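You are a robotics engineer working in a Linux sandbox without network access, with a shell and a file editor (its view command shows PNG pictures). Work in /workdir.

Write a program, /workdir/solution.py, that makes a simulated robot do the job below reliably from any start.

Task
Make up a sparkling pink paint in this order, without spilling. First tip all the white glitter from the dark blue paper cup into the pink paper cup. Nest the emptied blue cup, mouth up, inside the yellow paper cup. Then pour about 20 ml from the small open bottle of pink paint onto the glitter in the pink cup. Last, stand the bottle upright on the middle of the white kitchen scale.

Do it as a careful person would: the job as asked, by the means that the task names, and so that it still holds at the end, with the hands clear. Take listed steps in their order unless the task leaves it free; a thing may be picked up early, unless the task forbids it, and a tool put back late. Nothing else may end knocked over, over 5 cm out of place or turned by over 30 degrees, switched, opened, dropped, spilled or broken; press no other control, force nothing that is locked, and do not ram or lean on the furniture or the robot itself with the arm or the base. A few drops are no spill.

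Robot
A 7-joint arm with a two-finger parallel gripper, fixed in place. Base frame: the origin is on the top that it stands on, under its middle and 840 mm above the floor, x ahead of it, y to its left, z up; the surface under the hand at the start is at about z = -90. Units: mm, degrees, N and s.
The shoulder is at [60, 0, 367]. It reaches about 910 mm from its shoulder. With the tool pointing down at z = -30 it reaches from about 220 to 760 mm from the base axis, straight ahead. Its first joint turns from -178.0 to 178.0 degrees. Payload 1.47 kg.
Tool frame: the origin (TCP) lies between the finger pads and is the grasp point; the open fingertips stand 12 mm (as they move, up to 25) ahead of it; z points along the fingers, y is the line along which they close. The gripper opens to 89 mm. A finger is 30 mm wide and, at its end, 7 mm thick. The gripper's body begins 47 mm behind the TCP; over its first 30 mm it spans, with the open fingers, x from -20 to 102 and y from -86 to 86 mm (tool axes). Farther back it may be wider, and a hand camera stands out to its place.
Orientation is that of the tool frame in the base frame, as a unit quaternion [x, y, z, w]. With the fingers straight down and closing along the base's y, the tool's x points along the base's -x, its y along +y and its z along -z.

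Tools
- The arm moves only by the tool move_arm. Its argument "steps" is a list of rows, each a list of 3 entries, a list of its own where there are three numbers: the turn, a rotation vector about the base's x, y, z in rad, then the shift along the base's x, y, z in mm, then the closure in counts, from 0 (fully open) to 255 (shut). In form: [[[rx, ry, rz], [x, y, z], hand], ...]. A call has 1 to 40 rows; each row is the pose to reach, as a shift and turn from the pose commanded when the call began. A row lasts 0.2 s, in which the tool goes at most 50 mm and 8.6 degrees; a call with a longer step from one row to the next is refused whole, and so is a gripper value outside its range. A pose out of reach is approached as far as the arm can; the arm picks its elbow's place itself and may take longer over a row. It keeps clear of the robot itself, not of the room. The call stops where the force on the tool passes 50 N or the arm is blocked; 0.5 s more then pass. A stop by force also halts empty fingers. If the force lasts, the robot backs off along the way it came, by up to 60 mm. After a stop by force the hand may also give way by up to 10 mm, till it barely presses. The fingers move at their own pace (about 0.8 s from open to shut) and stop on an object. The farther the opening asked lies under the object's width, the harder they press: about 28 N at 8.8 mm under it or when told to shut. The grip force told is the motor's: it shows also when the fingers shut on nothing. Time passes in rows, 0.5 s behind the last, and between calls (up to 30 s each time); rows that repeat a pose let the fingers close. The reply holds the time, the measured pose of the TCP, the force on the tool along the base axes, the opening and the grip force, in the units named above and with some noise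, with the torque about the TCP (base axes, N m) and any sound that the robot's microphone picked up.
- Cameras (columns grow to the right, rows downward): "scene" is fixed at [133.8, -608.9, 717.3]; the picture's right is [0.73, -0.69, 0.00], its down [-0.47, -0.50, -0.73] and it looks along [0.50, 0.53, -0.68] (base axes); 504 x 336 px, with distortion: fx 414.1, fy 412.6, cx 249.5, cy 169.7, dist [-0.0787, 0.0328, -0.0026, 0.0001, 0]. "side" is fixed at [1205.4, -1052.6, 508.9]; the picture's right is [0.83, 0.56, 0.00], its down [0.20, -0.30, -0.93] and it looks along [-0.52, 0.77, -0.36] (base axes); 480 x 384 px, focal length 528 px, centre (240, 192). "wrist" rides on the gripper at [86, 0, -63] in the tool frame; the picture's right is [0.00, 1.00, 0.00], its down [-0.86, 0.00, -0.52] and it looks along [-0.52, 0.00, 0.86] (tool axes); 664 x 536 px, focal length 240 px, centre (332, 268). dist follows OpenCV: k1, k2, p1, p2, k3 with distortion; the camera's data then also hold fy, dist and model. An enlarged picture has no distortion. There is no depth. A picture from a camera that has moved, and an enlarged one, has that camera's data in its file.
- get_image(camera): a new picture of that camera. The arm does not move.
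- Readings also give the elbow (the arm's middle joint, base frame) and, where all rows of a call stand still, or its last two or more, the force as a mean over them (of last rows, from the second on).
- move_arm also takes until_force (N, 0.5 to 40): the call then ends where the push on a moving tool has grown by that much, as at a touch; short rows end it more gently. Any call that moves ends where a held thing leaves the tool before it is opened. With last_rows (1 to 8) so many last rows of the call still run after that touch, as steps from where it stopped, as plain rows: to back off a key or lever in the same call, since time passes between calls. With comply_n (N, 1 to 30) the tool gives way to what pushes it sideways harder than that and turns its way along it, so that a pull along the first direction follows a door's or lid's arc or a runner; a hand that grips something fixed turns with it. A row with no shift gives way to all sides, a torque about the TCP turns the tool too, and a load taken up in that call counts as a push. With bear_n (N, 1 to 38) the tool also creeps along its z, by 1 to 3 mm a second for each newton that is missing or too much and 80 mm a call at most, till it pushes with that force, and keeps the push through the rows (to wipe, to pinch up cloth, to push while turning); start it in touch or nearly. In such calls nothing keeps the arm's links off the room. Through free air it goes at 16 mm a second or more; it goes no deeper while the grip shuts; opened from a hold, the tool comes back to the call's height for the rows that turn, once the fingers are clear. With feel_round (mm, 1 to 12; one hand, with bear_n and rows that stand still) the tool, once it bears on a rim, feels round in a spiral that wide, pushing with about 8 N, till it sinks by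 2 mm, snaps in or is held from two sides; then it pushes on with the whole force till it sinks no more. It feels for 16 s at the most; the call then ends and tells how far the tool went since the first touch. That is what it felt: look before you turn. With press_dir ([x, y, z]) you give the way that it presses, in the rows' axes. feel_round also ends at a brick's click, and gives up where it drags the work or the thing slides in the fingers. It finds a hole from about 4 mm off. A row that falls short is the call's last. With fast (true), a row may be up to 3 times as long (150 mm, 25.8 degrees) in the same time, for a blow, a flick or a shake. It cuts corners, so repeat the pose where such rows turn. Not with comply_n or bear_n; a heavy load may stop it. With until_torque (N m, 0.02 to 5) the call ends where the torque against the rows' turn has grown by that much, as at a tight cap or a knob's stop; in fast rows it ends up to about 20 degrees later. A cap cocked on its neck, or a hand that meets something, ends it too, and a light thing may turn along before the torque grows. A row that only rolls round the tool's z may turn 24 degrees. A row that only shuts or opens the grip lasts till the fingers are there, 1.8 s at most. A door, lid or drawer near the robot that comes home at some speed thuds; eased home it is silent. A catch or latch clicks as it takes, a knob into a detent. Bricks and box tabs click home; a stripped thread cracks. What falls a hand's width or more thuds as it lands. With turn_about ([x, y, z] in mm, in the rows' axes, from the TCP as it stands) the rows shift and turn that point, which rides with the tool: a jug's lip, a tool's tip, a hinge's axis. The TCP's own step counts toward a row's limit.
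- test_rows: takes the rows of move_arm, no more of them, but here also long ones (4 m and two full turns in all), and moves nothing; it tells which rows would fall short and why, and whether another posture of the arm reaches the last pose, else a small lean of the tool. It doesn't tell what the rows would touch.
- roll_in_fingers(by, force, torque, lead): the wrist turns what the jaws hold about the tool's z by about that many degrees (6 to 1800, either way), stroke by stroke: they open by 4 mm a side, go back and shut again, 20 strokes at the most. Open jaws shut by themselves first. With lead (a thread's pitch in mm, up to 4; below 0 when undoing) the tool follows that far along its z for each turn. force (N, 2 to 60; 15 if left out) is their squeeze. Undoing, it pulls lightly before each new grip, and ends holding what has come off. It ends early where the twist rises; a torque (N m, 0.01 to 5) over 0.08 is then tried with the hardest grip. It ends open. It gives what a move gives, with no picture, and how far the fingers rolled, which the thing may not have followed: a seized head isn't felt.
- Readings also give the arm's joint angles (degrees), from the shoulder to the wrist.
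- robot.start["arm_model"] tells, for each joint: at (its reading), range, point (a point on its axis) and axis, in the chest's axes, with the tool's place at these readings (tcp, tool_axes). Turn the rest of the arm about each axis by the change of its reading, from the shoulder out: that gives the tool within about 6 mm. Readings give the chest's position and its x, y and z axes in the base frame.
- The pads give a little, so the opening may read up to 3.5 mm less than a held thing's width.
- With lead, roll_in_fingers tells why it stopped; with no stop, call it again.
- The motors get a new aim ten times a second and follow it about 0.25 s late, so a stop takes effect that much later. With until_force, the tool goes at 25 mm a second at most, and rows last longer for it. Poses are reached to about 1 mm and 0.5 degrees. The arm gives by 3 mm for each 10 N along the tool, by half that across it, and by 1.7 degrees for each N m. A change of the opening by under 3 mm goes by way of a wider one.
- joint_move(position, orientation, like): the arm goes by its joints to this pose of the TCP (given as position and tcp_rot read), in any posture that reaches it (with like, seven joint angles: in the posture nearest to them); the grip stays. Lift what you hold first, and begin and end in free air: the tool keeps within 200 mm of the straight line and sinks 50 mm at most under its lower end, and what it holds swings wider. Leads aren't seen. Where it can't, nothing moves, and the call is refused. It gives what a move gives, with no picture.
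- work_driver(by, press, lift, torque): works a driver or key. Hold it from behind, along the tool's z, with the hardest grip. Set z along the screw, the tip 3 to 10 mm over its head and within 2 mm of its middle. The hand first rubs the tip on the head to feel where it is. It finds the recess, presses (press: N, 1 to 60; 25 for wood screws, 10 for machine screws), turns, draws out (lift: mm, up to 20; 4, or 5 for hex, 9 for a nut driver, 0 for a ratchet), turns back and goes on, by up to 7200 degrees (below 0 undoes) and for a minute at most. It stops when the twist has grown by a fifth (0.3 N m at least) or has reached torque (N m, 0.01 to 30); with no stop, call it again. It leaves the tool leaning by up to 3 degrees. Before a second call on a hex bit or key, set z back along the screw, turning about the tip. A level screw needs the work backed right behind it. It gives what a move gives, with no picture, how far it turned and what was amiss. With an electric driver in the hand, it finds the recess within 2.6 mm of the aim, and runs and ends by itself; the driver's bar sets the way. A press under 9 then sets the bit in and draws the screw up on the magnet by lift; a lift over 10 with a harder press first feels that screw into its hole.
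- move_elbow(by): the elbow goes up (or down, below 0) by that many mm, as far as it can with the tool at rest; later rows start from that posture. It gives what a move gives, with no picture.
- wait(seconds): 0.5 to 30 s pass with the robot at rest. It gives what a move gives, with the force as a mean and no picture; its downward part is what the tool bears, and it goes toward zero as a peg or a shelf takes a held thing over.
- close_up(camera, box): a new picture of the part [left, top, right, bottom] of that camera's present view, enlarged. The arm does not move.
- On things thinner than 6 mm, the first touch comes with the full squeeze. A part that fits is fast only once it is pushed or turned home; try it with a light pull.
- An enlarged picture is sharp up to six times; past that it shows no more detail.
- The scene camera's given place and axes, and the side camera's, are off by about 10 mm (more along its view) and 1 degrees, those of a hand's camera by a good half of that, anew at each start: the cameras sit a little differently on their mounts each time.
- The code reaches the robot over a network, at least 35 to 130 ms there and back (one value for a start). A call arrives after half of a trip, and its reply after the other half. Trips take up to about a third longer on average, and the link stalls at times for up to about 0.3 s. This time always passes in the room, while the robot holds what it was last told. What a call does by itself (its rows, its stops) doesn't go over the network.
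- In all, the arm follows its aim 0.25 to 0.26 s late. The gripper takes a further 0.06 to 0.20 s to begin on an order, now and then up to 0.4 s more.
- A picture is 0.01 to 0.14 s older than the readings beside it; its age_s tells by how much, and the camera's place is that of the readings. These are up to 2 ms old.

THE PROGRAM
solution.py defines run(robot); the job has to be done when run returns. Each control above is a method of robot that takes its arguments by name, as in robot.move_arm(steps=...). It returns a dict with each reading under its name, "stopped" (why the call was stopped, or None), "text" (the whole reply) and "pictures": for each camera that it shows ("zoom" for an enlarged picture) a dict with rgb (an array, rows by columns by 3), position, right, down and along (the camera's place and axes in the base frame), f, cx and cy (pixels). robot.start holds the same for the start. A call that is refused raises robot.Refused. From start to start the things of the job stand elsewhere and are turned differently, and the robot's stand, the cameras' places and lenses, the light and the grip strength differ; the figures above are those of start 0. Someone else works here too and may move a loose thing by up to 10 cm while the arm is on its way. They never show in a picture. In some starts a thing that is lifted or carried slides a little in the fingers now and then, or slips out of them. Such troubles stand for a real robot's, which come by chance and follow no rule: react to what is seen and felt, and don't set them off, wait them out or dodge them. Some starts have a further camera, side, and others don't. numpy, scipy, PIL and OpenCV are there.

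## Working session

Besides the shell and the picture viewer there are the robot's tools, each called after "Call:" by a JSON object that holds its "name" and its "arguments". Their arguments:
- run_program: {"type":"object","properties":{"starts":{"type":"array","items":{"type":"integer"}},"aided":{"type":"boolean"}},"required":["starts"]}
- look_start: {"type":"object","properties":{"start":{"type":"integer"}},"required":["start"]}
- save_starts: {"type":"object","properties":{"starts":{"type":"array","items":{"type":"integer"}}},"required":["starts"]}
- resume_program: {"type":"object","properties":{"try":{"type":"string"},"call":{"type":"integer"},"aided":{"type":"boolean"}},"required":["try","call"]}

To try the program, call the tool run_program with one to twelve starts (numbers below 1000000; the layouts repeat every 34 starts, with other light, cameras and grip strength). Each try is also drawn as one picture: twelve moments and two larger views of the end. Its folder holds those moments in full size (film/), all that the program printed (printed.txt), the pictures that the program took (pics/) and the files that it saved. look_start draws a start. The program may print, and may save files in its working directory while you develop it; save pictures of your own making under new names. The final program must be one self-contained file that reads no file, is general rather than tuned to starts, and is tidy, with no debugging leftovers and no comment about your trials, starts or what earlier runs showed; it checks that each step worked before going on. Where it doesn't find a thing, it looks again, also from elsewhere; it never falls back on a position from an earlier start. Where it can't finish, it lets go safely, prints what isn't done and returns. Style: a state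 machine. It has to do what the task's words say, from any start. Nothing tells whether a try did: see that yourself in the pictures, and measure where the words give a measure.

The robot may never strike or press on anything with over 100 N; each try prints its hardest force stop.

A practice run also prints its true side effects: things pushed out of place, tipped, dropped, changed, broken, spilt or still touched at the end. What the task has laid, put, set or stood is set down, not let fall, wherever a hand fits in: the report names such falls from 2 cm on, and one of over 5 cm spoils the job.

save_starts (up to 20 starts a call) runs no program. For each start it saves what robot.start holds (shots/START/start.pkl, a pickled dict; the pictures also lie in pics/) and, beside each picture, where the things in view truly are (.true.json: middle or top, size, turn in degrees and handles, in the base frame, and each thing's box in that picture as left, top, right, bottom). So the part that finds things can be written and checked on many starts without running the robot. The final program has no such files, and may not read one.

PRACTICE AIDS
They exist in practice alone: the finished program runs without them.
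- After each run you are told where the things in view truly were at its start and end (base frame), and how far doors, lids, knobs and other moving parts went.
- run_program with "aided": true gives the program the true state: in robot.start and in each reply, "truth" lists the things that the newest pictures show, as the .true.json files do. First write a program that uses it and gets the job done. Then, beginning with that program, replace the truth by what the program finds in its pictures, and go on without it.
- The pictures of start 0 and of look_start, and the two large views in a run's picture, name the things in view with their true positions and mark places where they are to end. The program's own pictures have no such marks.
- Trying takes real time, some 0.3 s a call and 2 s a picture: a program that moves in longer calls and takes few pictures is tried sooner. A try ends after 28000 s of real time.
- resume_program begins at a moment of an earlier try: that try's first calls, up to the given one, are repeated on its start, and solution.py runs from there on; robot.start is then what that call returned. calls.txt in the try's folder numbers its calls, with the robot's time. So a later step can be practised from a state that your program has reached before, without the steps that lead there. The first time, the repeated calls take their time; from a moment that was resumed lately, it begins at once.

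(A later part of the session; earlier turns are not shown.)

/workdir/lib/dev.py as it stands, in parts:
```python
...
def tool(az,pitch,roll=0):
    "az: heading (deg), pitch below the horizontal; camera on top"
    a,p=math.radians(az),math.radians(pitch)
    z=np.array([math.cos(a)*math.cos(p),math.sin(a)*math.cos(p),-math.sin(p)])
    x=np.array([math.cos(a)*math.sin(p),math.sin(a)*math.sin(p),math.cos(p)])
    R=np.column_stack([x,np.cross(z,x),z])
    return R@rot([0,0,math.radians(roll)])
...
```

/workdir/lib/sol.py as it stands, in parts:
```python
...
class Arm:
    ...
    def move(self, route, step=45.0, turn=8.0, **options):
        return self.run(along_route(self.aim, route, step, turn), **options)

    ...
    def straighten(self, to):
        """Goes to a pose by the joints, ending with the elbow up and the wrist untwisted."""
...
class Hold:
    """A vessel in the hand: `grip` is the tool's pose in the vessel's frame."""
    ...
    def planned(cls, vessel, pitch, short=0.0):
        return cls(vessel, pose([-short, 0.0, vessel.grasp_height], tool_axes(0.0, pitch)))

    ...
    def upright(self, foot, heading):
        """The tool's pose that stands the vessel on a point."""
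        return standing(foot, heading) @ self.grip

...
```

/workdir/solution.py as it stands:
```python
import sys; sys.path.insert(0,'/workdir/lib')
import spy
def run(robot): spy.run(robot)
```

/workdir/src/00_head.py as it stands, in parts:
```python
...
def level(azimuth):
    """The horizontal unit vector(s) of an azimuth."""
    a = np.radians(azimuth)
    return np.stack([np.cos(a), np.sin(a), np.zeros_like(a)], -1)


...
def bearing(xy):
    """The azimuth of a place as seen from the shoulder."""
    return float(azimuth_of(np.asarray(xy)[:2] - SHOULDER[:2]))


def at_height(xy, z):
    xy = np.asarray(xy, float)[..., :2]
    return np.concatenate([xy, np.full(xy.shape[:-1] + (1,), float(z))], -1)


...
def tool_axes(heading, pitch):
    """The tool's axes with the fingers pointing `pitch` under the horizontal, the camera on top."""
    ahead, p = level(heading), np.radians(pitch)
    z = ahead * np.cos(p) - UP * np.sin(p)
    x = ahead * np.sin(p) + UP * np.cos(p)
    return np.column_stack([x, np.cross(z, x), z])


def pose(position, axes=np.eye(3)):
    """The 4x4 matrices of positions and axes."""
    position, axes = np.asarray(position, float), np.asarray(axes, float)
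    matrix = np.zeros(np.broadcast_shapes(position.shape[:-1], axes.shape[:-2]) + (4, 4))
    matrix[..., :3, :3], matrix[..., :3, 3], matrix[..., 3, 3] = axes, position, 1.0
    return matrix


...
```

```bash
cd /workdir; cut -c1-230 runs/011_start9/log.txt | tail -32 | head -20; echo; for s in 6 0 5; do echo "== $s"; grep -A1 -E "set_fingers|/wait|stopped" runs/011_start$s/log.txt | grep -v "^--" | cut -c1-200 | head -30; done
```

```text
 20 take_cup/take/stays          PIC wrist
      [update] blue[ 814.8 -340.4  -91.3]
 21 take_cup/take                move5 t=42.1 p=[801.8, -333.7, -27.8] F=[-0.1, -0.6, -0.5] w=89.0 g=0.1 q=[-25, 100, 1, 34, -2, -2, 2]  
 22 take_cup/take/stays          PIC wrist
      [update] blue[ 813.9 -340.   -91.3]
 23 take_cup/take                move1 t=42.9 p=[802.0, -334.9, -27.9] F=[0.8, -0.9, 0.5] w=89.0 g=0.0 q=[-25, 101, 1, 32, -2, -1, 1]  
 24 take_cup/take/set_fingers    move7 t=45.6 p=[801.7, -335.1, -25.6] F=[-1.1, 0.9, 2.2] w=48.5 g=21.0 q=[-25, 100, 1, 34, -3, -2, 1]  
        truth: cup[812, -340, -54, 0]
 25 take_cup/take/wait           wait t=48.1 p=[801.5, -334.9, -27.3] F=[0.4, 0.0, 0.4] w=51.5 g=0.9 q=[-25, 100, 1, 33, -2, -2, 2]  {'heard': 'crack'}
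        truth: cup[814, -341, -52, 1]
 26 take_cup/take                move3 t=48.9 p=[801.2, -334.7, -28.7] F=[-0.1, -0.5, -0.4] w=51.5 g=1.3 q=[-25, 100, 1, 33, -2, -2, 2] stopped in row 1: the held thing left the tool; the commanded pose is now the measured one {'s
        truth: cup[814, -341, -53, 1]
Traceback (most recent call last):
  File "/workdir/lib/spy.py", line 61, in run
    try: job.run()
         ~~~~~~~^^
  File "/workdir/lib/sol.py", line 887, in run
    state = steps[state]()
  File "/workdir/lib/sol.py", line 1019, in take_cup
    self.take(CUP, self.room.things["yellow"].foot + NEST_RELEASE * UP, "yellow")

== 6
 16 take_cup/take/set_fingers    move1 t=31.0 p=[615.3, -73.5, 170.2] F=[1.0, -1.5, -0.3] w=89.0 g=0.1 q=[-7, 26, 0, 140, 0, -31, 0]  
      [costs] best 0.0 of 82/99 
 24 take_cup/take/set_fingers    move7 t=40.4 p=[723.9, -168.2, -24.2] F=[-1.5, -0.6, 1.2] w=51.9 g=4.8 q=[-13, 77, -2, 91, 0, -43, 2]  
        truth: cup[724, -168, -54, 0]
 25 take_cup/take/wait           wait t=43.0 p=[724.2, -168.9, -23.9] F=[-0.8, 0.0, 2.8] w=51.9 g=2.5 q=[-13, 77, -2, 91, 0, -42, 2]  
        truth: cup[725, -169, -54, 0]
 35 tip_glitter/wait             wait t=64.0 p=[617.9, -18.6, 38.9] F=[-0.2, 0.7, -0.4] w=51.9 g=3.1 q=[-15, 57, -8, 112, 115, 80, -2]  
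 36 tip_glitter                  PIC wrist
 46 nest_cup/let_go/set_fingers  move4 t=83.5 p=[620.2, 109.7, 10.1] F=[-0.4, 0.2, -0.7] w=89.0 g=0.2 q=[8, 65, 3, 122, 0, -60, -3]  
        truth: cup[620, 110, -30, 0]
 56 take_bottle/take/set_fingers move1 t=92.2 p=[617.7, -51.9, 169.8] F=[-0.9, 0.1, 0.1] w=60.9 g=0.1 q=[-5, 26, -1, 140, -1, -32, 1]  
      [costs] best 0.0 of 90/99 
 64 take_bottle/take/set_fingers move6 t=102.7 p=[610.3, -307.3, -42.1] F=[0.6, -0.5, 0.5] w=33.2 g=26.7 q=[-25, 73, -5, 103, -2, -44, 7]  
        truth: bottle[608, -306, -46, 0]
 65 take_bottle/take/wait        wait t=105.2 p=[610.3, -307.3, -42.1] F=[0.1, 0.9, 0.4] w=33.2 g=26.5 q=[-25, 73, -5, 103, -2, -44, 7]  
 66 take_bottle/take             move3 t=106.4 p=[609.7, -305.8, -26.9] F=[-0.7, 0.2, -1.5] w=33.2 g=26.9 q=[-25, 70, -5, 106, -2, -44, 7]  
 75 pour_paint/wait              wait t=124.6 p=[657.2, -31.4, 35.2] F=[0.0, -0.8, -0.8] w=33.2 g=26.0 q=[-44, 59, 39, 104, -60, 23, -102]  
        truth: bottle[661, -34, 35, 55]
 87 stand_bottle                 move13 t=139.4 p=[408.6, 27.9, -23.8] F=[-0.6, 0.9, 0.7] w=33.2 g=26.4 q=[-27, 68, -6, 114, -106, -54, -4] stopped in row 10: the force on the tool changed by as much 
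        truth: bottle[408, 26, -28, 0]
 88 stand_bottle/let_go/set_fingers move4 t=142.0 p=[408.5, 27.9, -24.0] F=[0.4, -0.5, 0.4] w=60.6 g=0.1 q=[-27, 68, -6, 114, -106, -54, -4]  
 89 stand_bottle/let_go          move4 t=143.3 p=[397.2, -22.9, 21.6] F=[-0.2, 0.7, -0.2] w=60.6 g=0.1 q=[-28, 62, -12, 115, -113, -60, -1]  
== 0
 16 take_cup/take/set_fingers    move1 t=31.6 p=[597.3, -158.1, 170.2] F=[0.4, 0.7, -0.3] w=88.6 g=0.1 q=[-16, 26, -1, 140, -1, -31, 1]  
      [costs] best 0.0 of 63/99 
 24 take_cup/take/set_fingers    move7 t=44.2 p=[774.6, -391.8, -24.3] F=[-0.6, 0.9, 2.4] w=52.2 g=4.5 q=[-29, 99, 1, 31, -3, 8, 2]  
        truth: cup[786, -398, -54, 0]
 25 take_cup/take/wait           wait t=46.8 p=[774.4, -391.7, -24.9] F=[-0.4, 0.4, 1.2] w=52.2 g=3.7 q=[-29, 99, 1, 31, -3, 8, 2]  
 26 take_cup/take                move3 t=48.0 p=[773.5, -390.7, -10.6] F=[0.2, 0.2, -0.8] w=52.2 g=3.3 q=[-29, 92, 1, 41, -3, 4, 2]  
 35 tip_glitter/wait             wait t=67.7 p=[587.4, -225.2, 63.2] F=[0.3, -0.2, 0.5] w=52.2 g=3.3 q=[-88, 84, 47, 96, 48, 52, 16]  
 36 tip_glitter                  PIC wrist
 46 nest_cup/let_go/set_fingers  move4 t=86.6 p=[610.9, 96.2, 8.4] F=[-0.9, 0.7, 0.5] w=88.8 g=0.2 q=[4, 57, 7, 126, 5, -45, -9]  
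        truth: cup[624, 97, -27, 0]
 56 take_bottle/take/set_fingers move1 t=96.0 p=[608.2, -115.0, 170.2] F=[0.2, -0.1, -0.2] w=61.0 g=0.0 q=[-13, 26, 1, 140, 1, -31, -1]  
      [costs] best 0.0 of 67/99 
 64 take_bottle/take/set_fingers move6 t=107.8 p=[746.9, -277.6, -42.0] F=[-0.6, -0.3, -0.5] w=33.0 g=27.0 q=[-22, 81, 0, 73, -1, -16, 1]  
        truth: bottle[746, -277, -46, 0]
 65 take_bottle/take/wait        wait t=110.3 p=[746.9, -277.6, -42.0] F=[0.3, 0.3, 0.6] w=33.0 g=26.7 q=[-22, 81, 0, 73, -1, -16, 1]  
 66 take_bottle/take             move3 t=111.5 p=[746.5, -277.9, -26.2] F=[0.1, -0.4, -0.8] w=33.0 g=26.2 q=[-22, 78, 0, 76, -1, -16, 1]  
 75 pour_paint/wait              wait t=130.7 p=[635.2, -198.1, 33.4] F=[-0.3, -0.2, -0.9] w=33.0 g=26.3 q=[-21, 49, 8, 113, 30, -13, 74]  
 76 pour_paint                   PIC wrist
 87 stand_bottle                 move13 t=147.1 p=[457.1, -63.7, -23.7] F=[-0.2, -0.2, 0.9] w=33.0 g=26.2 q=[-38, 63, -4, 121, -87, -46, -5] stopped in row 10: the force on the tool changed by as much
        truth: bottle[456, -64, -28, 0]
 88 stand_bottle/let_go/set_fingers move4 t=149.6 p=[457.0, -63.6, -23.9] F=[0.2, -0.1, 0.1] w=60.8 g=0.0 q=[-38, 63, -4, 121, -87, -46, -5]  
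 89 stand_bottle/let_go          move4 t=151.0 p=[427.4, -97.5, 30.4] F=[-0.9, 0.6, 0.2] w=60.8 g=0.0 q=[-40, 53, -10, 126, -96, -50, 1]  
== 5
 16 take_cup/take/set_fingers    move1 t=33.4 p=[577.7, -213.5, 169.8] F=[0.0, 0.0, -0.6] w=88.8 g=0.1 q=[-22, 26, 0, 140, 0, -32, 0]  
      [costs] best 0.0 of 79/99 
 24 take_cup/take/set_fingers    move7 t=44.7 p=[493.0, -372.2, -23.8] F=[-1.0, 1.1, 2.8] w=52.2 g=3.6 q=[-12, 74, -10, 107, 51, -47, 8]  
        truth: cup[493, -372, -54, 0]
 25 take_cup/take/wait           wait t=47.3 p=[493.1, -372.2, -23.8] F=[-0.3, 0.8, 2.7] w=52.2 g=3.6 q=[-12, 74, -10, 107, 51, -47, 8]  
 26 take_cup/take                move3 t=48.5 p=[491.5, -371.8, -10.1] F=[-1.2, -0.1, -1.2] w=51.4 g=3.0 q=[-12, 71, -10, 110, 50, -47, 8]  
 35 tip_glitter/wait             wait t=70.3 p=[618.6, -127.8, 39.7] F=[-0.2, 0.5, 0.1] w=51.4 g=2.8 q=[-77, 91, 55, 86, 13, 54, 39]  
 36 tip_glitter                  PIC wrist
 46 nest_cup/let_go/set_fingers  move4 t=89.1 p=[716.8, -225.8, 9.9] F=[-0.6, -0.4, -1.4] w=88.8 g=0.0 q=[-14, 72, -8, 95, -3, -41, 10]  
        truth: cup[723, -229, -31, 0] cup[723, -229, -54, 0]
 56 take_bottle/take/set_fingers move1 t=98.5 p=[591.7, -175.5, 169.6] F=[-0.8, -0.2, -0.1] w=61.1 g=0.0 q=[-18, 26, 0, 140, 0, -31, 0]  
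      [costs] best 0.0 of 65/99 
 64 take_bottle/take/set_fingers move6 t=109.4 p=[754.4, -314.9, -41.8] F=[0.6, 0.5, 0.0] w=33.3 g=25.8 q=[-57, 106, 66, 46, -33, 27, -70]  
 65 take_bottle/take/wait        wait t=112.0 p=[754.4, -314.9, -41.8] F=[-0.2, 1.0, -0.2] w=33.3 g=27.2 q=[-57, 106, 66, 46, -33, 27, -70]  
 66 take_bottle/take             move3 t=113.1 p=[754.3, -315.4, -27.2] F=[-0.5, -0.1, 0.0] w=33.3 g=26.3 q=[-59, 104, 65, 50, -34, 26, -67]  
 75 pour_paint/wait              wait t=133.1 p=[651.8, -152.4, 45.8] F=[0.5, -0.3, -0.8] w=33.3 g=26.0 q=[-62, 66, 50, 100, -70, 32, -100]  
 76 pour_paint                   PIC wrist
 87 stand_bottle                 move13 t=148.8 p=[458.7, -130.4, -23.4] F=[-0.2, -0.3, 0.6] w=33.3 g=26.8 q=[-48, 73, -1, 94, -117, -54, 16] stopped in row 10: the force on the tool changed by as muc
        truth: bottle[465, -119, -28, 0]
 88 stand_bottle/let_go/set_fingers move4 t=151.9 p=[458.3, -129.0, -23.6] F=[-0.6, 0.8, -1.1] w=61.2 g=0.1 q=[-48, 73, -1, 94, -117, -54, 16]  
        truth: bottle[464, -119, -28, 0]
```

```bash
cd /workdir; grep -hE "^(h[0-9]+|wait|lift|at) " runs/003_start0/printed.txt runs/004_start6/printed.txt runs/005_start6/printed.txt runs/007_start6/printed.txt | sed -E 's/err=.*F=/F=/; s/q=.*\]//' | cut -c1-160; grep -n "grip\|closure" runs/003_start0/solution.py | head; grep -E "^(g|grip|hand)" runs/003_start0/printed.txt | cut -c1-200 | head -30; grep "stopped in row 1" runs/011_start9/log.txt | head -1 | cut -c150-600
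```

```text
at           t=8.2 p=[724.3, -167.6, -36.7] F=[-0.4, -0.5, 0.4] w=89.0 gf=0.1   
h60          t=10.2 p=[724.0, -167.6, -36.5] F=[-0.5, 0.1, -0.4] w=68.3 gf=0.2   
h75          t=11.6 p=[724.0, -167.6, -36.5] F=[-0.3, 0.7, 0.5] w=62.8 gf=0.1   
h85          t=12.7 p=[724.0, -167.5, -36.4] F=[0.5, -0.1, 0.4] w=59.2 gf=0.5   
h95          t=14.1 p=[724.3, -168.4, -36.1] F=[-0.5, -0.1, 1.6] w=55.9 gf=1.0   
h105         t=15.4 p=[724.2, -168.4, -35.7] F=[-0.9, 0.5, 2.7] w=52.7 gf=2.6   
h115         t=17.4 p=[724.1, -168.3, -35.7] F=[0.7, 0.3, 2.7] w=50.3 gf=4.6   
lift         t=19.7 p=[722.5, -168.0, 63.5] F=[-0.3, 0.4, 0.4] w=50.3 gf=4.3   
at           t=7.6 p=[723.6, -168.4, -30.1] F=[-1.0, -1.5, -0.6] w=89.0 gf=0.1   
h80          t=9.2 p=[723.4, -168.2, -30.3] F=[-0.5, 0.3, -0.2] w=60.9 gf=0.0   
h107         t=11.2 p=[722.8, -167.7, -30.1] F=[-0.4, 0.2, -0.5] w=50.7 gf=0.1   
lift         t=11.9 p=[723.3, -167.4, -29.6] F=[0.4, 0.9, 2.0] w=54.3 gf=8.4  stopped in row 1: the held thing left the tool; the commanded pose is now the meas
at           t=7.7 p=[723.9, -167.7, -25.1] F=[-1.0, -1.5, -0.6] w=89.0 gf=0.1   
h72          t=9.2 p=[723.8, -167.9, -25.2] F=[-0.7, 0.5, -0.5] w=63.6 gf=0.2   
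h112         t=10.6 p=[723.8, -167.7, -23.9] F=[-1.3, -0.2, 2.4] w=49.7 gf=15.9   
wait         t=11.6 p=[723.5, -167.7, -25.6] F=[-0.2, 0.2, 0.7] w=49.2 gf=10.8   
wait         t=12.7 p=[723.5, -167.7, -25.2] F=[-0.5, -0.1, 1.6] w=51.5 gf=3.6   
wait         t=13.7 p=[723.5, -167.7, -25.1] F=[-0.6, 0.4, 2.9] w=50.7 gf=2.0   
lift         t=15.9 p=[721.5, -167.2, 85.1] F=[0.7, 0.3, 0.1] w=50.7 gf=1.6   
grip_width: 88.6
grasp_force: 0.1
grip_width: 88.6
grasp_force: 0.0
grip_width: 88.6
grasp_force: 0.0
grip_width: 88.6
grasp_force: 0.1
grip_width: 88.6
grasp_force: 0.0
grip_width: 88.6
grasp_force: 0.0
w 1: the held thing left the tool; the commanded pose is now the measured one {'stopped in row 1': 'the held thing left the tool; the commanded pose is now the measured one'}
```

```bash
cd /workdir; cat > solution.py <<'EOF'
import sys; sys.path.insert(0,'/workdir/lib')
import numpy as np, sol as S
def run(robot):
    arm=S.Arm(robot); f=open('log.txt','w')
    T=robot.start['truth']; blue=[t for t in T if t['name']=='paper cup'][0]['centre']; az=S.bearing(blue); far=np.hypot(blue[0]-60,blue[1])>800
    arm.straighten(S.pose(S.at_height(S.SHOULDER+560*S.level(az),200),S.tool_axes(az,45)))
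    hold=S.Hold.planned(S.CUP,42 if far else 36,12 if far else 0); tool=hold.upright(S.at_height(blue,-91),az)
    arm.move([tool@S.pose([0,0,-70]),tool],step=25)
    def call(hs):
        r=robot.move_arm(steps=[[[0,0,0],[0,0,0],int(h)] for h in hs]); return r
    def fmt(r): return f"{r['grip_width']}/{r['grasp_force']}/{r['wrist_force'][2]}"+(' HEARD '+r['heard'] if 'heard' in r else '')
    protos=[[[82],[92],[102]],[[100]],[[82],[94],[106]],[[86],[106]],[[106]],[[82],[92],[102],[112]],[[82,92,102,110]]]
    for rep in range(3):
        for p in protos:
            r=call([60]); t0=r['t']; out=[]
            for hs in p: r=call(hs); out.append(fmt(r))
            t1=r['t']; out.append('|')
            for k in range(4): r=call([hs[-1]]); out.append(fmt(r))
            c=[t for t in r['truth'] if t['name']=='paper cup'][0]
            print(p,'%.1fs'%(t1-t0),*out,c['centre'],c['tilt'],file=f,flush=True)
EOF
```

```text
(no output)
```

Call:
{"name": "run_program", "arguments": {"starts": [9,6], "aided": true}}

```text
start 9: the program ran to its end; ended at 147 s after 152 calls; force stops 0; side effects: blue cup broken; blue cup is still touched; picture: runs/012_start9/film.png
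truly, at the start (base frame, mm): paper cup middle [812.0, -338.0, -54.0], turned -123.0 degrees; paper cup middle [632.0, -32.0, -54.0], turned -22.0 degrees; paper cup middle [482.0, 180.0, -54.0], turned -64.0 degrees; paint bottle middle [464.0, -380.0, -46.0], turned 117.0 degrees; kitchen scale pan top [458.0, -54.0, -72.0], turned 0.0 degrees; kitchen scale tare button middle [513.0, -158.0, -71.0], slid to -0.0 (shut 0.0, open 2.0); kitchen scale middle [458.0, -72.0, -81.0], turned 0.0 degrees; lamp plug middle [680.0, 238.0, 70.0], turned 0.0 degrees; sponge middle [230.0, -90.0, 16.0]
truly, at the end (base frame, mm): paper cup middle [824.0, -342.0, -54.0], turned -122.0 degrees; paper cup middle [632.0, -32.0, -54.0], turned -22.0 degrees; paper cup middle [482.0, 180.0, -54.0], turned -64.0 degrees; paint bottle middle [464.0, -380.0, -46.0], turned 117.0 degrees; kitchen scale pan top [458.0, -54.0, -72.0], turned 0.0 degrees; fabric blossom middle [896.0, -181.0, -84.0], turned 0.0 degrees; fabric blossom middle [962.0, -182.0, -84.0], turned 25.0 degrees; paper plate middle [928.0, -150.0, -82.0], turned 0.0 degrees; fabric blossom middle [897.0, -118.0, -84.0], turned 50.0 degrees; fabric blossom middle [961.0, -117.0, -84.0], turned 75.0 degrees; kitchen scale tare button middle [513.0, -158.0, -71.0], slid to -0.0 (shut 0.0, open 2.0); paper plate middle [928.0, 45.0, -82.0], turned 0.0 degrees; kitchen scale middle [458.0, -72.0, -81.0], turned 0.0 degrees
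truly, parts that move: kitchen scale tare button slides from 0 (shut) to 2 (open) mm: -0 at the start, -0 to -0 on the way, -0 at the end

start 6: the program ran to its end; ended at 148 s after 152 calls; force stops 0; side effects: blue cup is still touched; picture: runs/012_start6/film.png
truly, at the start (base frame, mm): paper cup middle [723.0, -168.0, -54.0], turned -56.0 degrees; paper cup middle [626.0, -12.0, -54.0], turned 163.0 degrees; paper cup middle [620.0, 110.0, -54.0], turned -134.0 degrees; paint bottle middle [609.0, -305.0, -46.0], turned 27.0 degrees; kitchen scale pan top [408.0, 28.0, -72.0], turned 0.0 degrees
truly, at the end (base frame, mm): paper cup middle [737.0, -171.0, -54.0], turned -51.0 degrees; paper cup middle [626.0, -12.0, -54.0], turned 163.0 degrees; paper cup middle [620.0, 110.0, -54.0], turned -134.0 degrees; paint bottle middle [609.0, -305.0, -46.0], turned 27.0 degrees; kitchen scale pan top [408.0, 28.0, -72.0], turned 0.0 degrees; fabric blossom middle [846.0, -81.0, -84.0], turned 0.0 degrees; fabric blossom middle [847.0, -18.0, -84.0], turned 50.0 degrees; paper plate middle [878.0, -50.0, -82.0], turned 0.0 degrees; fabric blossom middle [912.0, -82.0, -84.0], turned 25.0 degrees; fabric blossom middle [911.0, -17.0, -84.0], turned 75.0 degrees; kitchen scale tare button middle [463.0, -76.0, -71.0], slid to -0.0 (shut 0.0, open 2.0); paper plate middle [878.0, 145.0, -82.0], turned 0.0 degrees; kitchen scale middle [408.0, 10.0, -81.0], turned 0.0 degrees; lamp cord middle [713.0, 275.0, -65.0]
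truly, parts that move: kitchen scale tare button slides from 0 (shut) to 2 (open) mm: -0 at the start, -0 to -0 on the way, -0 at the end
```

```bash
cd /workdir; cat runs/012_start9/log.txt; echo; cat runs/012_start6/log.txt
```

```text
[[82], [92], [102]] 2.6s 59.9/0.2/0.7 56.8/1.9/0.6 53.6/2.7/0.8 | 53.6/2.2/0.6 53.6/2.6/1.2 53.6/2.4/0.5 53.6/2.2/1.9 [813.0, -338.0, -54.0] 0
[[100]] 1.1s 54.2/2.7/0.2 | 54.2/2.1/0.6 54.2/1.9/1.7 54.2/2.2/0.6 54.2/2.1/2.1 [814.0, -338.0, -54.0] 0
[[82], [94], [106]] 3.7s 59.6/0.1/-0.4 56.7/1.4/0.6 51.9/3.5/1.5 | 51.9/3.3/2.6 51.9/2.7/2.0 51.9/3.3/1.2 51.9/3.5/2.1 [815.0, -338.0, -54.0] 0
[[86], [106]] 2.1s 58.8/0.4/0.1 50.6/4.7/1.9 | 50.6/4.3/2.1 50.6/3.7/1.9 50.6/4.2/2.8 50.6/4.5/2.5 [816.0, -338.0, -54.0] 0
[[106]] 1.4s 52.4/2.8/2.9 | 52.4/3.6/2.2 52.4/3.5/2.4 52.4/3.3/1.9 52.4/3.2/1.9 [817.0, -339.0, -54.0] 0
[[82], [92], [102], [112]] 4.7s 59.9/0.1/-0.2 51.5/12.3/2.5 53.9/1.9/0.6 62.4/0.0/-1.6 HEARD crack | 50.9/2.4/0.3 50.9/1.1/0.8 50.9/1.0/0.7 50.9/1.2/1.5 [819.0, -340.0, -54.0] 0
[[82, 92, 102, 110]] 2.6s 51.2/1.9/0.6 | 51.2/1.0/1.5 51.2/1.8/-0.1 51.2/1.4/1.3 51.2/1.1/0.6 [820.0, -340.0, -54.0] 0
[[82], [92], [102]] 3.4s 59.8/0.0/-0.5 57.2/0.0/-0.4 53.9/0.5/-0.3 | 53.9/0.2/-0.2 53.9/0.4/-1.0 53.9/0.3/-0.1 53.9/0.7/-0.4 [820.0, -340.0, -54.0] 0
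[[100]] 1.2s 54.5/0.5/0.8 | 54.5/0.4/-0.1 54.5/0.4/0.2 54.5/0.1/1.0 54.5/0.3/0.1 [820.0, -340.0, -54.0] 0
[[82], [94], [106]] 3.4s 60.1/0.0/-0.5 55.8/0.1/-0.2 52.7/2.2/0.3 | 52.0/0.8/1.0 52.0/1.2/0.2 52.0/0.5/0.5 52.0/0.5/1.1 [821.0, -341.0, -54.0] 0
[[86], [106]] 1.9s 58.7/0.2/1.0 52.1/1.2/-0.4 | 52.1/0.6/1.4 52.5/0.2/0.1 52.1/0.9/1.2 52.5/0.6/1.8 [821.0, -341.0, -54.0] 0
[[106]] 1.1s 50.4/14.7/0.3 | 52.2/0.8/0.5 52.2/1.2/0.7 52.2/0.5/1.2 52.2/1.1/0.2 [822.0, -341.0, -54.0] 0
[[82], [92], [102], [112]] 4.6s 60.7/0.1/-0.1 56.5/0.1/0.2 53.7/0.6/-0.3 49.2/1.9/1.3 | 49.2/1.5/1.6 49.2/2.3/1.3 49.2/1.3/0.9 49.2/1.8/1.0 [822.0, -341.0, -54.0] 0
[[82, 92, 102, 110]] 1.6s 50.2/1.8/0.6 | 50.2/1.3/0.2 50.2/1.7/0.0 50.2/1.2/1.3 50.2/1.4/1.5 [822.0, -341.0, -54.0] 0
[[82], [92], [102]] 3.5s 59.9/0.0/0.2 57.1/0.1/0.1 53.0/0.5/0.6 | 53.0/0.9/0.8 53.0/0.6/0.4 53.0/0.6/0.1 53.0/0.5/0.2 [822.0, -341.0, -54.0] 0
[[100]] 1.0s 54.0/0.1/-0.1 | 54.0/0.1/-0.8 54.0/0.1/-0.5 54.0/0.1/0.1 54.0/0.1/0.6 [822.0, -341.0, -54.0] 0
[[82], [94], [106]] 3.3s 59.9/0.0/0.8 56.1/0.1/0.6 52.0/3.9/0.5 | 52.7/0.9/0.0 52.2/0.6/-0.1 52.2/0.6/0.3 52.2/0.8/0.0 [823.0, -342.0, -54.0] 0
[[86], [106]] 1.9s 59.2/0.0/-0.5 52.2/0.3/0.2 | 52.2/1.0/-0.2 52.2/1.1/0.5 52.2/1.0/-0.4 52.2/0.7/0.9 [823.0, -342.0, -54.0] 0
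[[106]] 1.1s 52.1/0.8/-0.2 | 53.1/0.3/0.5 52.5/0.6/0.3 52.5/0.4/0.0 53.0/0.8/0.6 [823.0, -342.0, -54.0] 0
[[82], [92], [102], [112]] 4.7s 60.1/0.1/-0.2 56.5/0.0/0.0 53.5/0.1/0.3 50.0/1.2/-0.1 | 50.0/1.2/1.3 50.0/1.1/0.0 50.0/1.4/0.4 50.0/1.8/0.1 [824.0, -342.0, -54.0] 0
[[82, 92, 102, 110]] 1.7s 50.5/1.6/0.4 | 50.5/0.9/0.8 50.5/0.8/0.5 50.5/1.1/1.4 50.5/1.4/1.3 [824.0, -342.0, -54.0] 0

[[82], [92], [102]] 2.9s 60.4/0.3/-0.2 56.7/1.2/0.4 53.9/3.3/2.0 | 53.9/2.4/0.8 53.9/2.6/1.0 53.9/1.8/1.4 53.9/2.7/2.4 [724.0, -169.0, -54.0] 0
[[100]] 0.9s 54.9/3.7/1.6 | 54.4/2.6/1.5 54.4/1.7/1.8 54.4/2.6/1.1 54.4/2.0/1.2 [724.0, -169.0, -54.0] 0
[[82], [94], [106]] 3.7s 60.6/0.2/0.3 57.8/3.8/0.7 52.5/3.9/2.3 | 52.2/4.0/2.8 52.2/3.5/2.8 52.2/3.5/2.2 52.2/3.9/2.6 [726.0, -169.0, -54.0] 0
[[86], [106]] 2.5s 59.3/0.7/0.6 52.5/3.1/1.5 | 53.1/2.8/1.0 53.1/2.9/0.7 52.7/3.2/-0.3 52.7/2.7/-0.1 [726.0, -169.0, -54.0] 0
[[106]] 1.5s 53.2/3.7/1.2 | 53.2/2.6/2.1 53.2/3.5/1.7 53.2/3.2/2.7 53.2/2.7/1.4 [727.0, -169.0, -54.0] 0
[[82], [92], [102], [112]] 3.8s 60.7/0.1/0.3 51.2/10.6/1.0 54.6/4.9/0.1 50.8/4.9/1.1 | 51.9/6.3/0.7 50.8/3.1/2.2 50.8/2.8/2.1 50.8/3.2/1.0 [729.0, -169.0, -54.0] 0
[[82, 92, 102, 110]] 1.6s 50.9/3.7/2.5 | 50.4/2.8/2.8 50.4/2.9/2.4 50.4/2.8/2.4 50.4/2.5/2.6 [729.0, -169.0, -54.0] 0
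[[82], [92], [102]] 3.1s 60.1/0.1/0.1 57.2/0.9/0.4 53.1/2.4/1.5 | 53.1/1.8/1.2 53.1/1.9/1.3 53.1/1.5/0.3 53.1/1.5/0.3 [730.0, -169.0, -54.0] 0
[[100]] 1.2s 54.2/1.9/0.4 | 54.2/1.6/0.2 54.2/1.1/0.8 54.2/1.3/-0.4 54.2/1.0/1.5 [730.0, -170.0, -54.0] 0
[[82], [94], [106]] 3.9s 60.2/0.0/0.1 56.5/0.5/0.0 53.3/2.7/1.3 | 52.7/1.5/0.9 52.7/1.9/-0.4 52.7/1.3/0.0 52.7/1.6/0.9 [730.0, -170.0, -54.0] 0
[[86], [106]] 3.2s 59.1/0.0/0.7 52.9/1.5/0.4 | 52.9/1.5/0.8 52.9/2.0/0.3 52.9/1.6/0.2 52.9/1.7/-0.2 [731.0, -170.0, -54.0] 0
[[106]] 1.1s 52.7/2.7/1.3 | 52.7/1.7/1.8 52.7/1.4/0.7 52.7/1.5/1.9 52.7/1.9/1.1 [732.0, -170.0, -54.0] 0
[[82], [92], [102], [112]] 4.1s 60.0/0.1/0.2 57.3/0.6/-0.1 53.3/2.3/1.3 50.3/3.3/2.5 | 50.3/2.8/2.0 50.3/2.7/1.7 50.3/3.0/2.0 50.3/2.9/2.8 [732.0, -170.0, -54.0] 0
[[82, 92, 102, 110]] 1.8s 50.8/3.0/2.6 | 50.8/3.0/1.7 50.8/2.6/1.7 50.8/2.4/2.1 50.8/2.2/1.0 [732.0, -170.0, -54.0] 0
[[82], [92], [102]] 2.9s 60.3/0.0/-0.2 56.9/0.4/0.6 53.6/2.5/1.3 | 53.0/1.2/0.6 53.0/0.8/0.4 53.0/1.6/0.4 53.0/1.3/1.0 [733.0, -170.0, -54.0] 0
[[100]] 1.2s 54.7/1.7/0.9 | 54.5/0.9/1.0 54.5/0.7/0.2 54.5/0.7/0.8 54.5/0.1/0.6 [733.0, -171.0, -54.0] 0
[[82], [94], [106]] 2.9s 60.4/0.1/0.5 56.9/0.8/0.1 51.7/2.8/1.8 | 51.7/1.5/1.1 51.7/2.1/1.6 51.7/1.8/0.8 51.7/2.0/2.0 [733.0, -171.0, -54.0] 0
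[[86], [106]] 2.7s 59.0/0.0/0.4 51.3/14.7/2.3 | 54.0/4.3/1.4 56.2/0.1/0.7 51.4/12.6/0.3 54.3/5.8/-0.7 [736.0, -171.0, -54.0] 0
[[106]] 1.1s 52.7/2.8/0.5 | 52.4/1.3/1.3 52.4/0.9/-0.8 52.4/1.9/-0.2 52.4/1.5/0.2 [736.0, -171.0, -54.0] 0
[[82], [92], [102], [112]] 4.1s 60.8/0.1/-0.9 56.5/0.1/0.5 53.3/1.1/1.7 50.6/3.1/0.5 | 50.0/3.1/1.3 50.0/2.6/1.5 50.0/2.5/1.2 50.0/2.7/1.1 [736.0, -171.0, -54.0] 0
[[82, 92, 102, 110]] 1.8s 50.2/11.2/2.6 | 51.7/2.6/1.0 53.1/5.5/1.2 51.3/0.5/-0.5 51.3/1.5/-0.6 [737.0, -171.0, -54.0] 0
```

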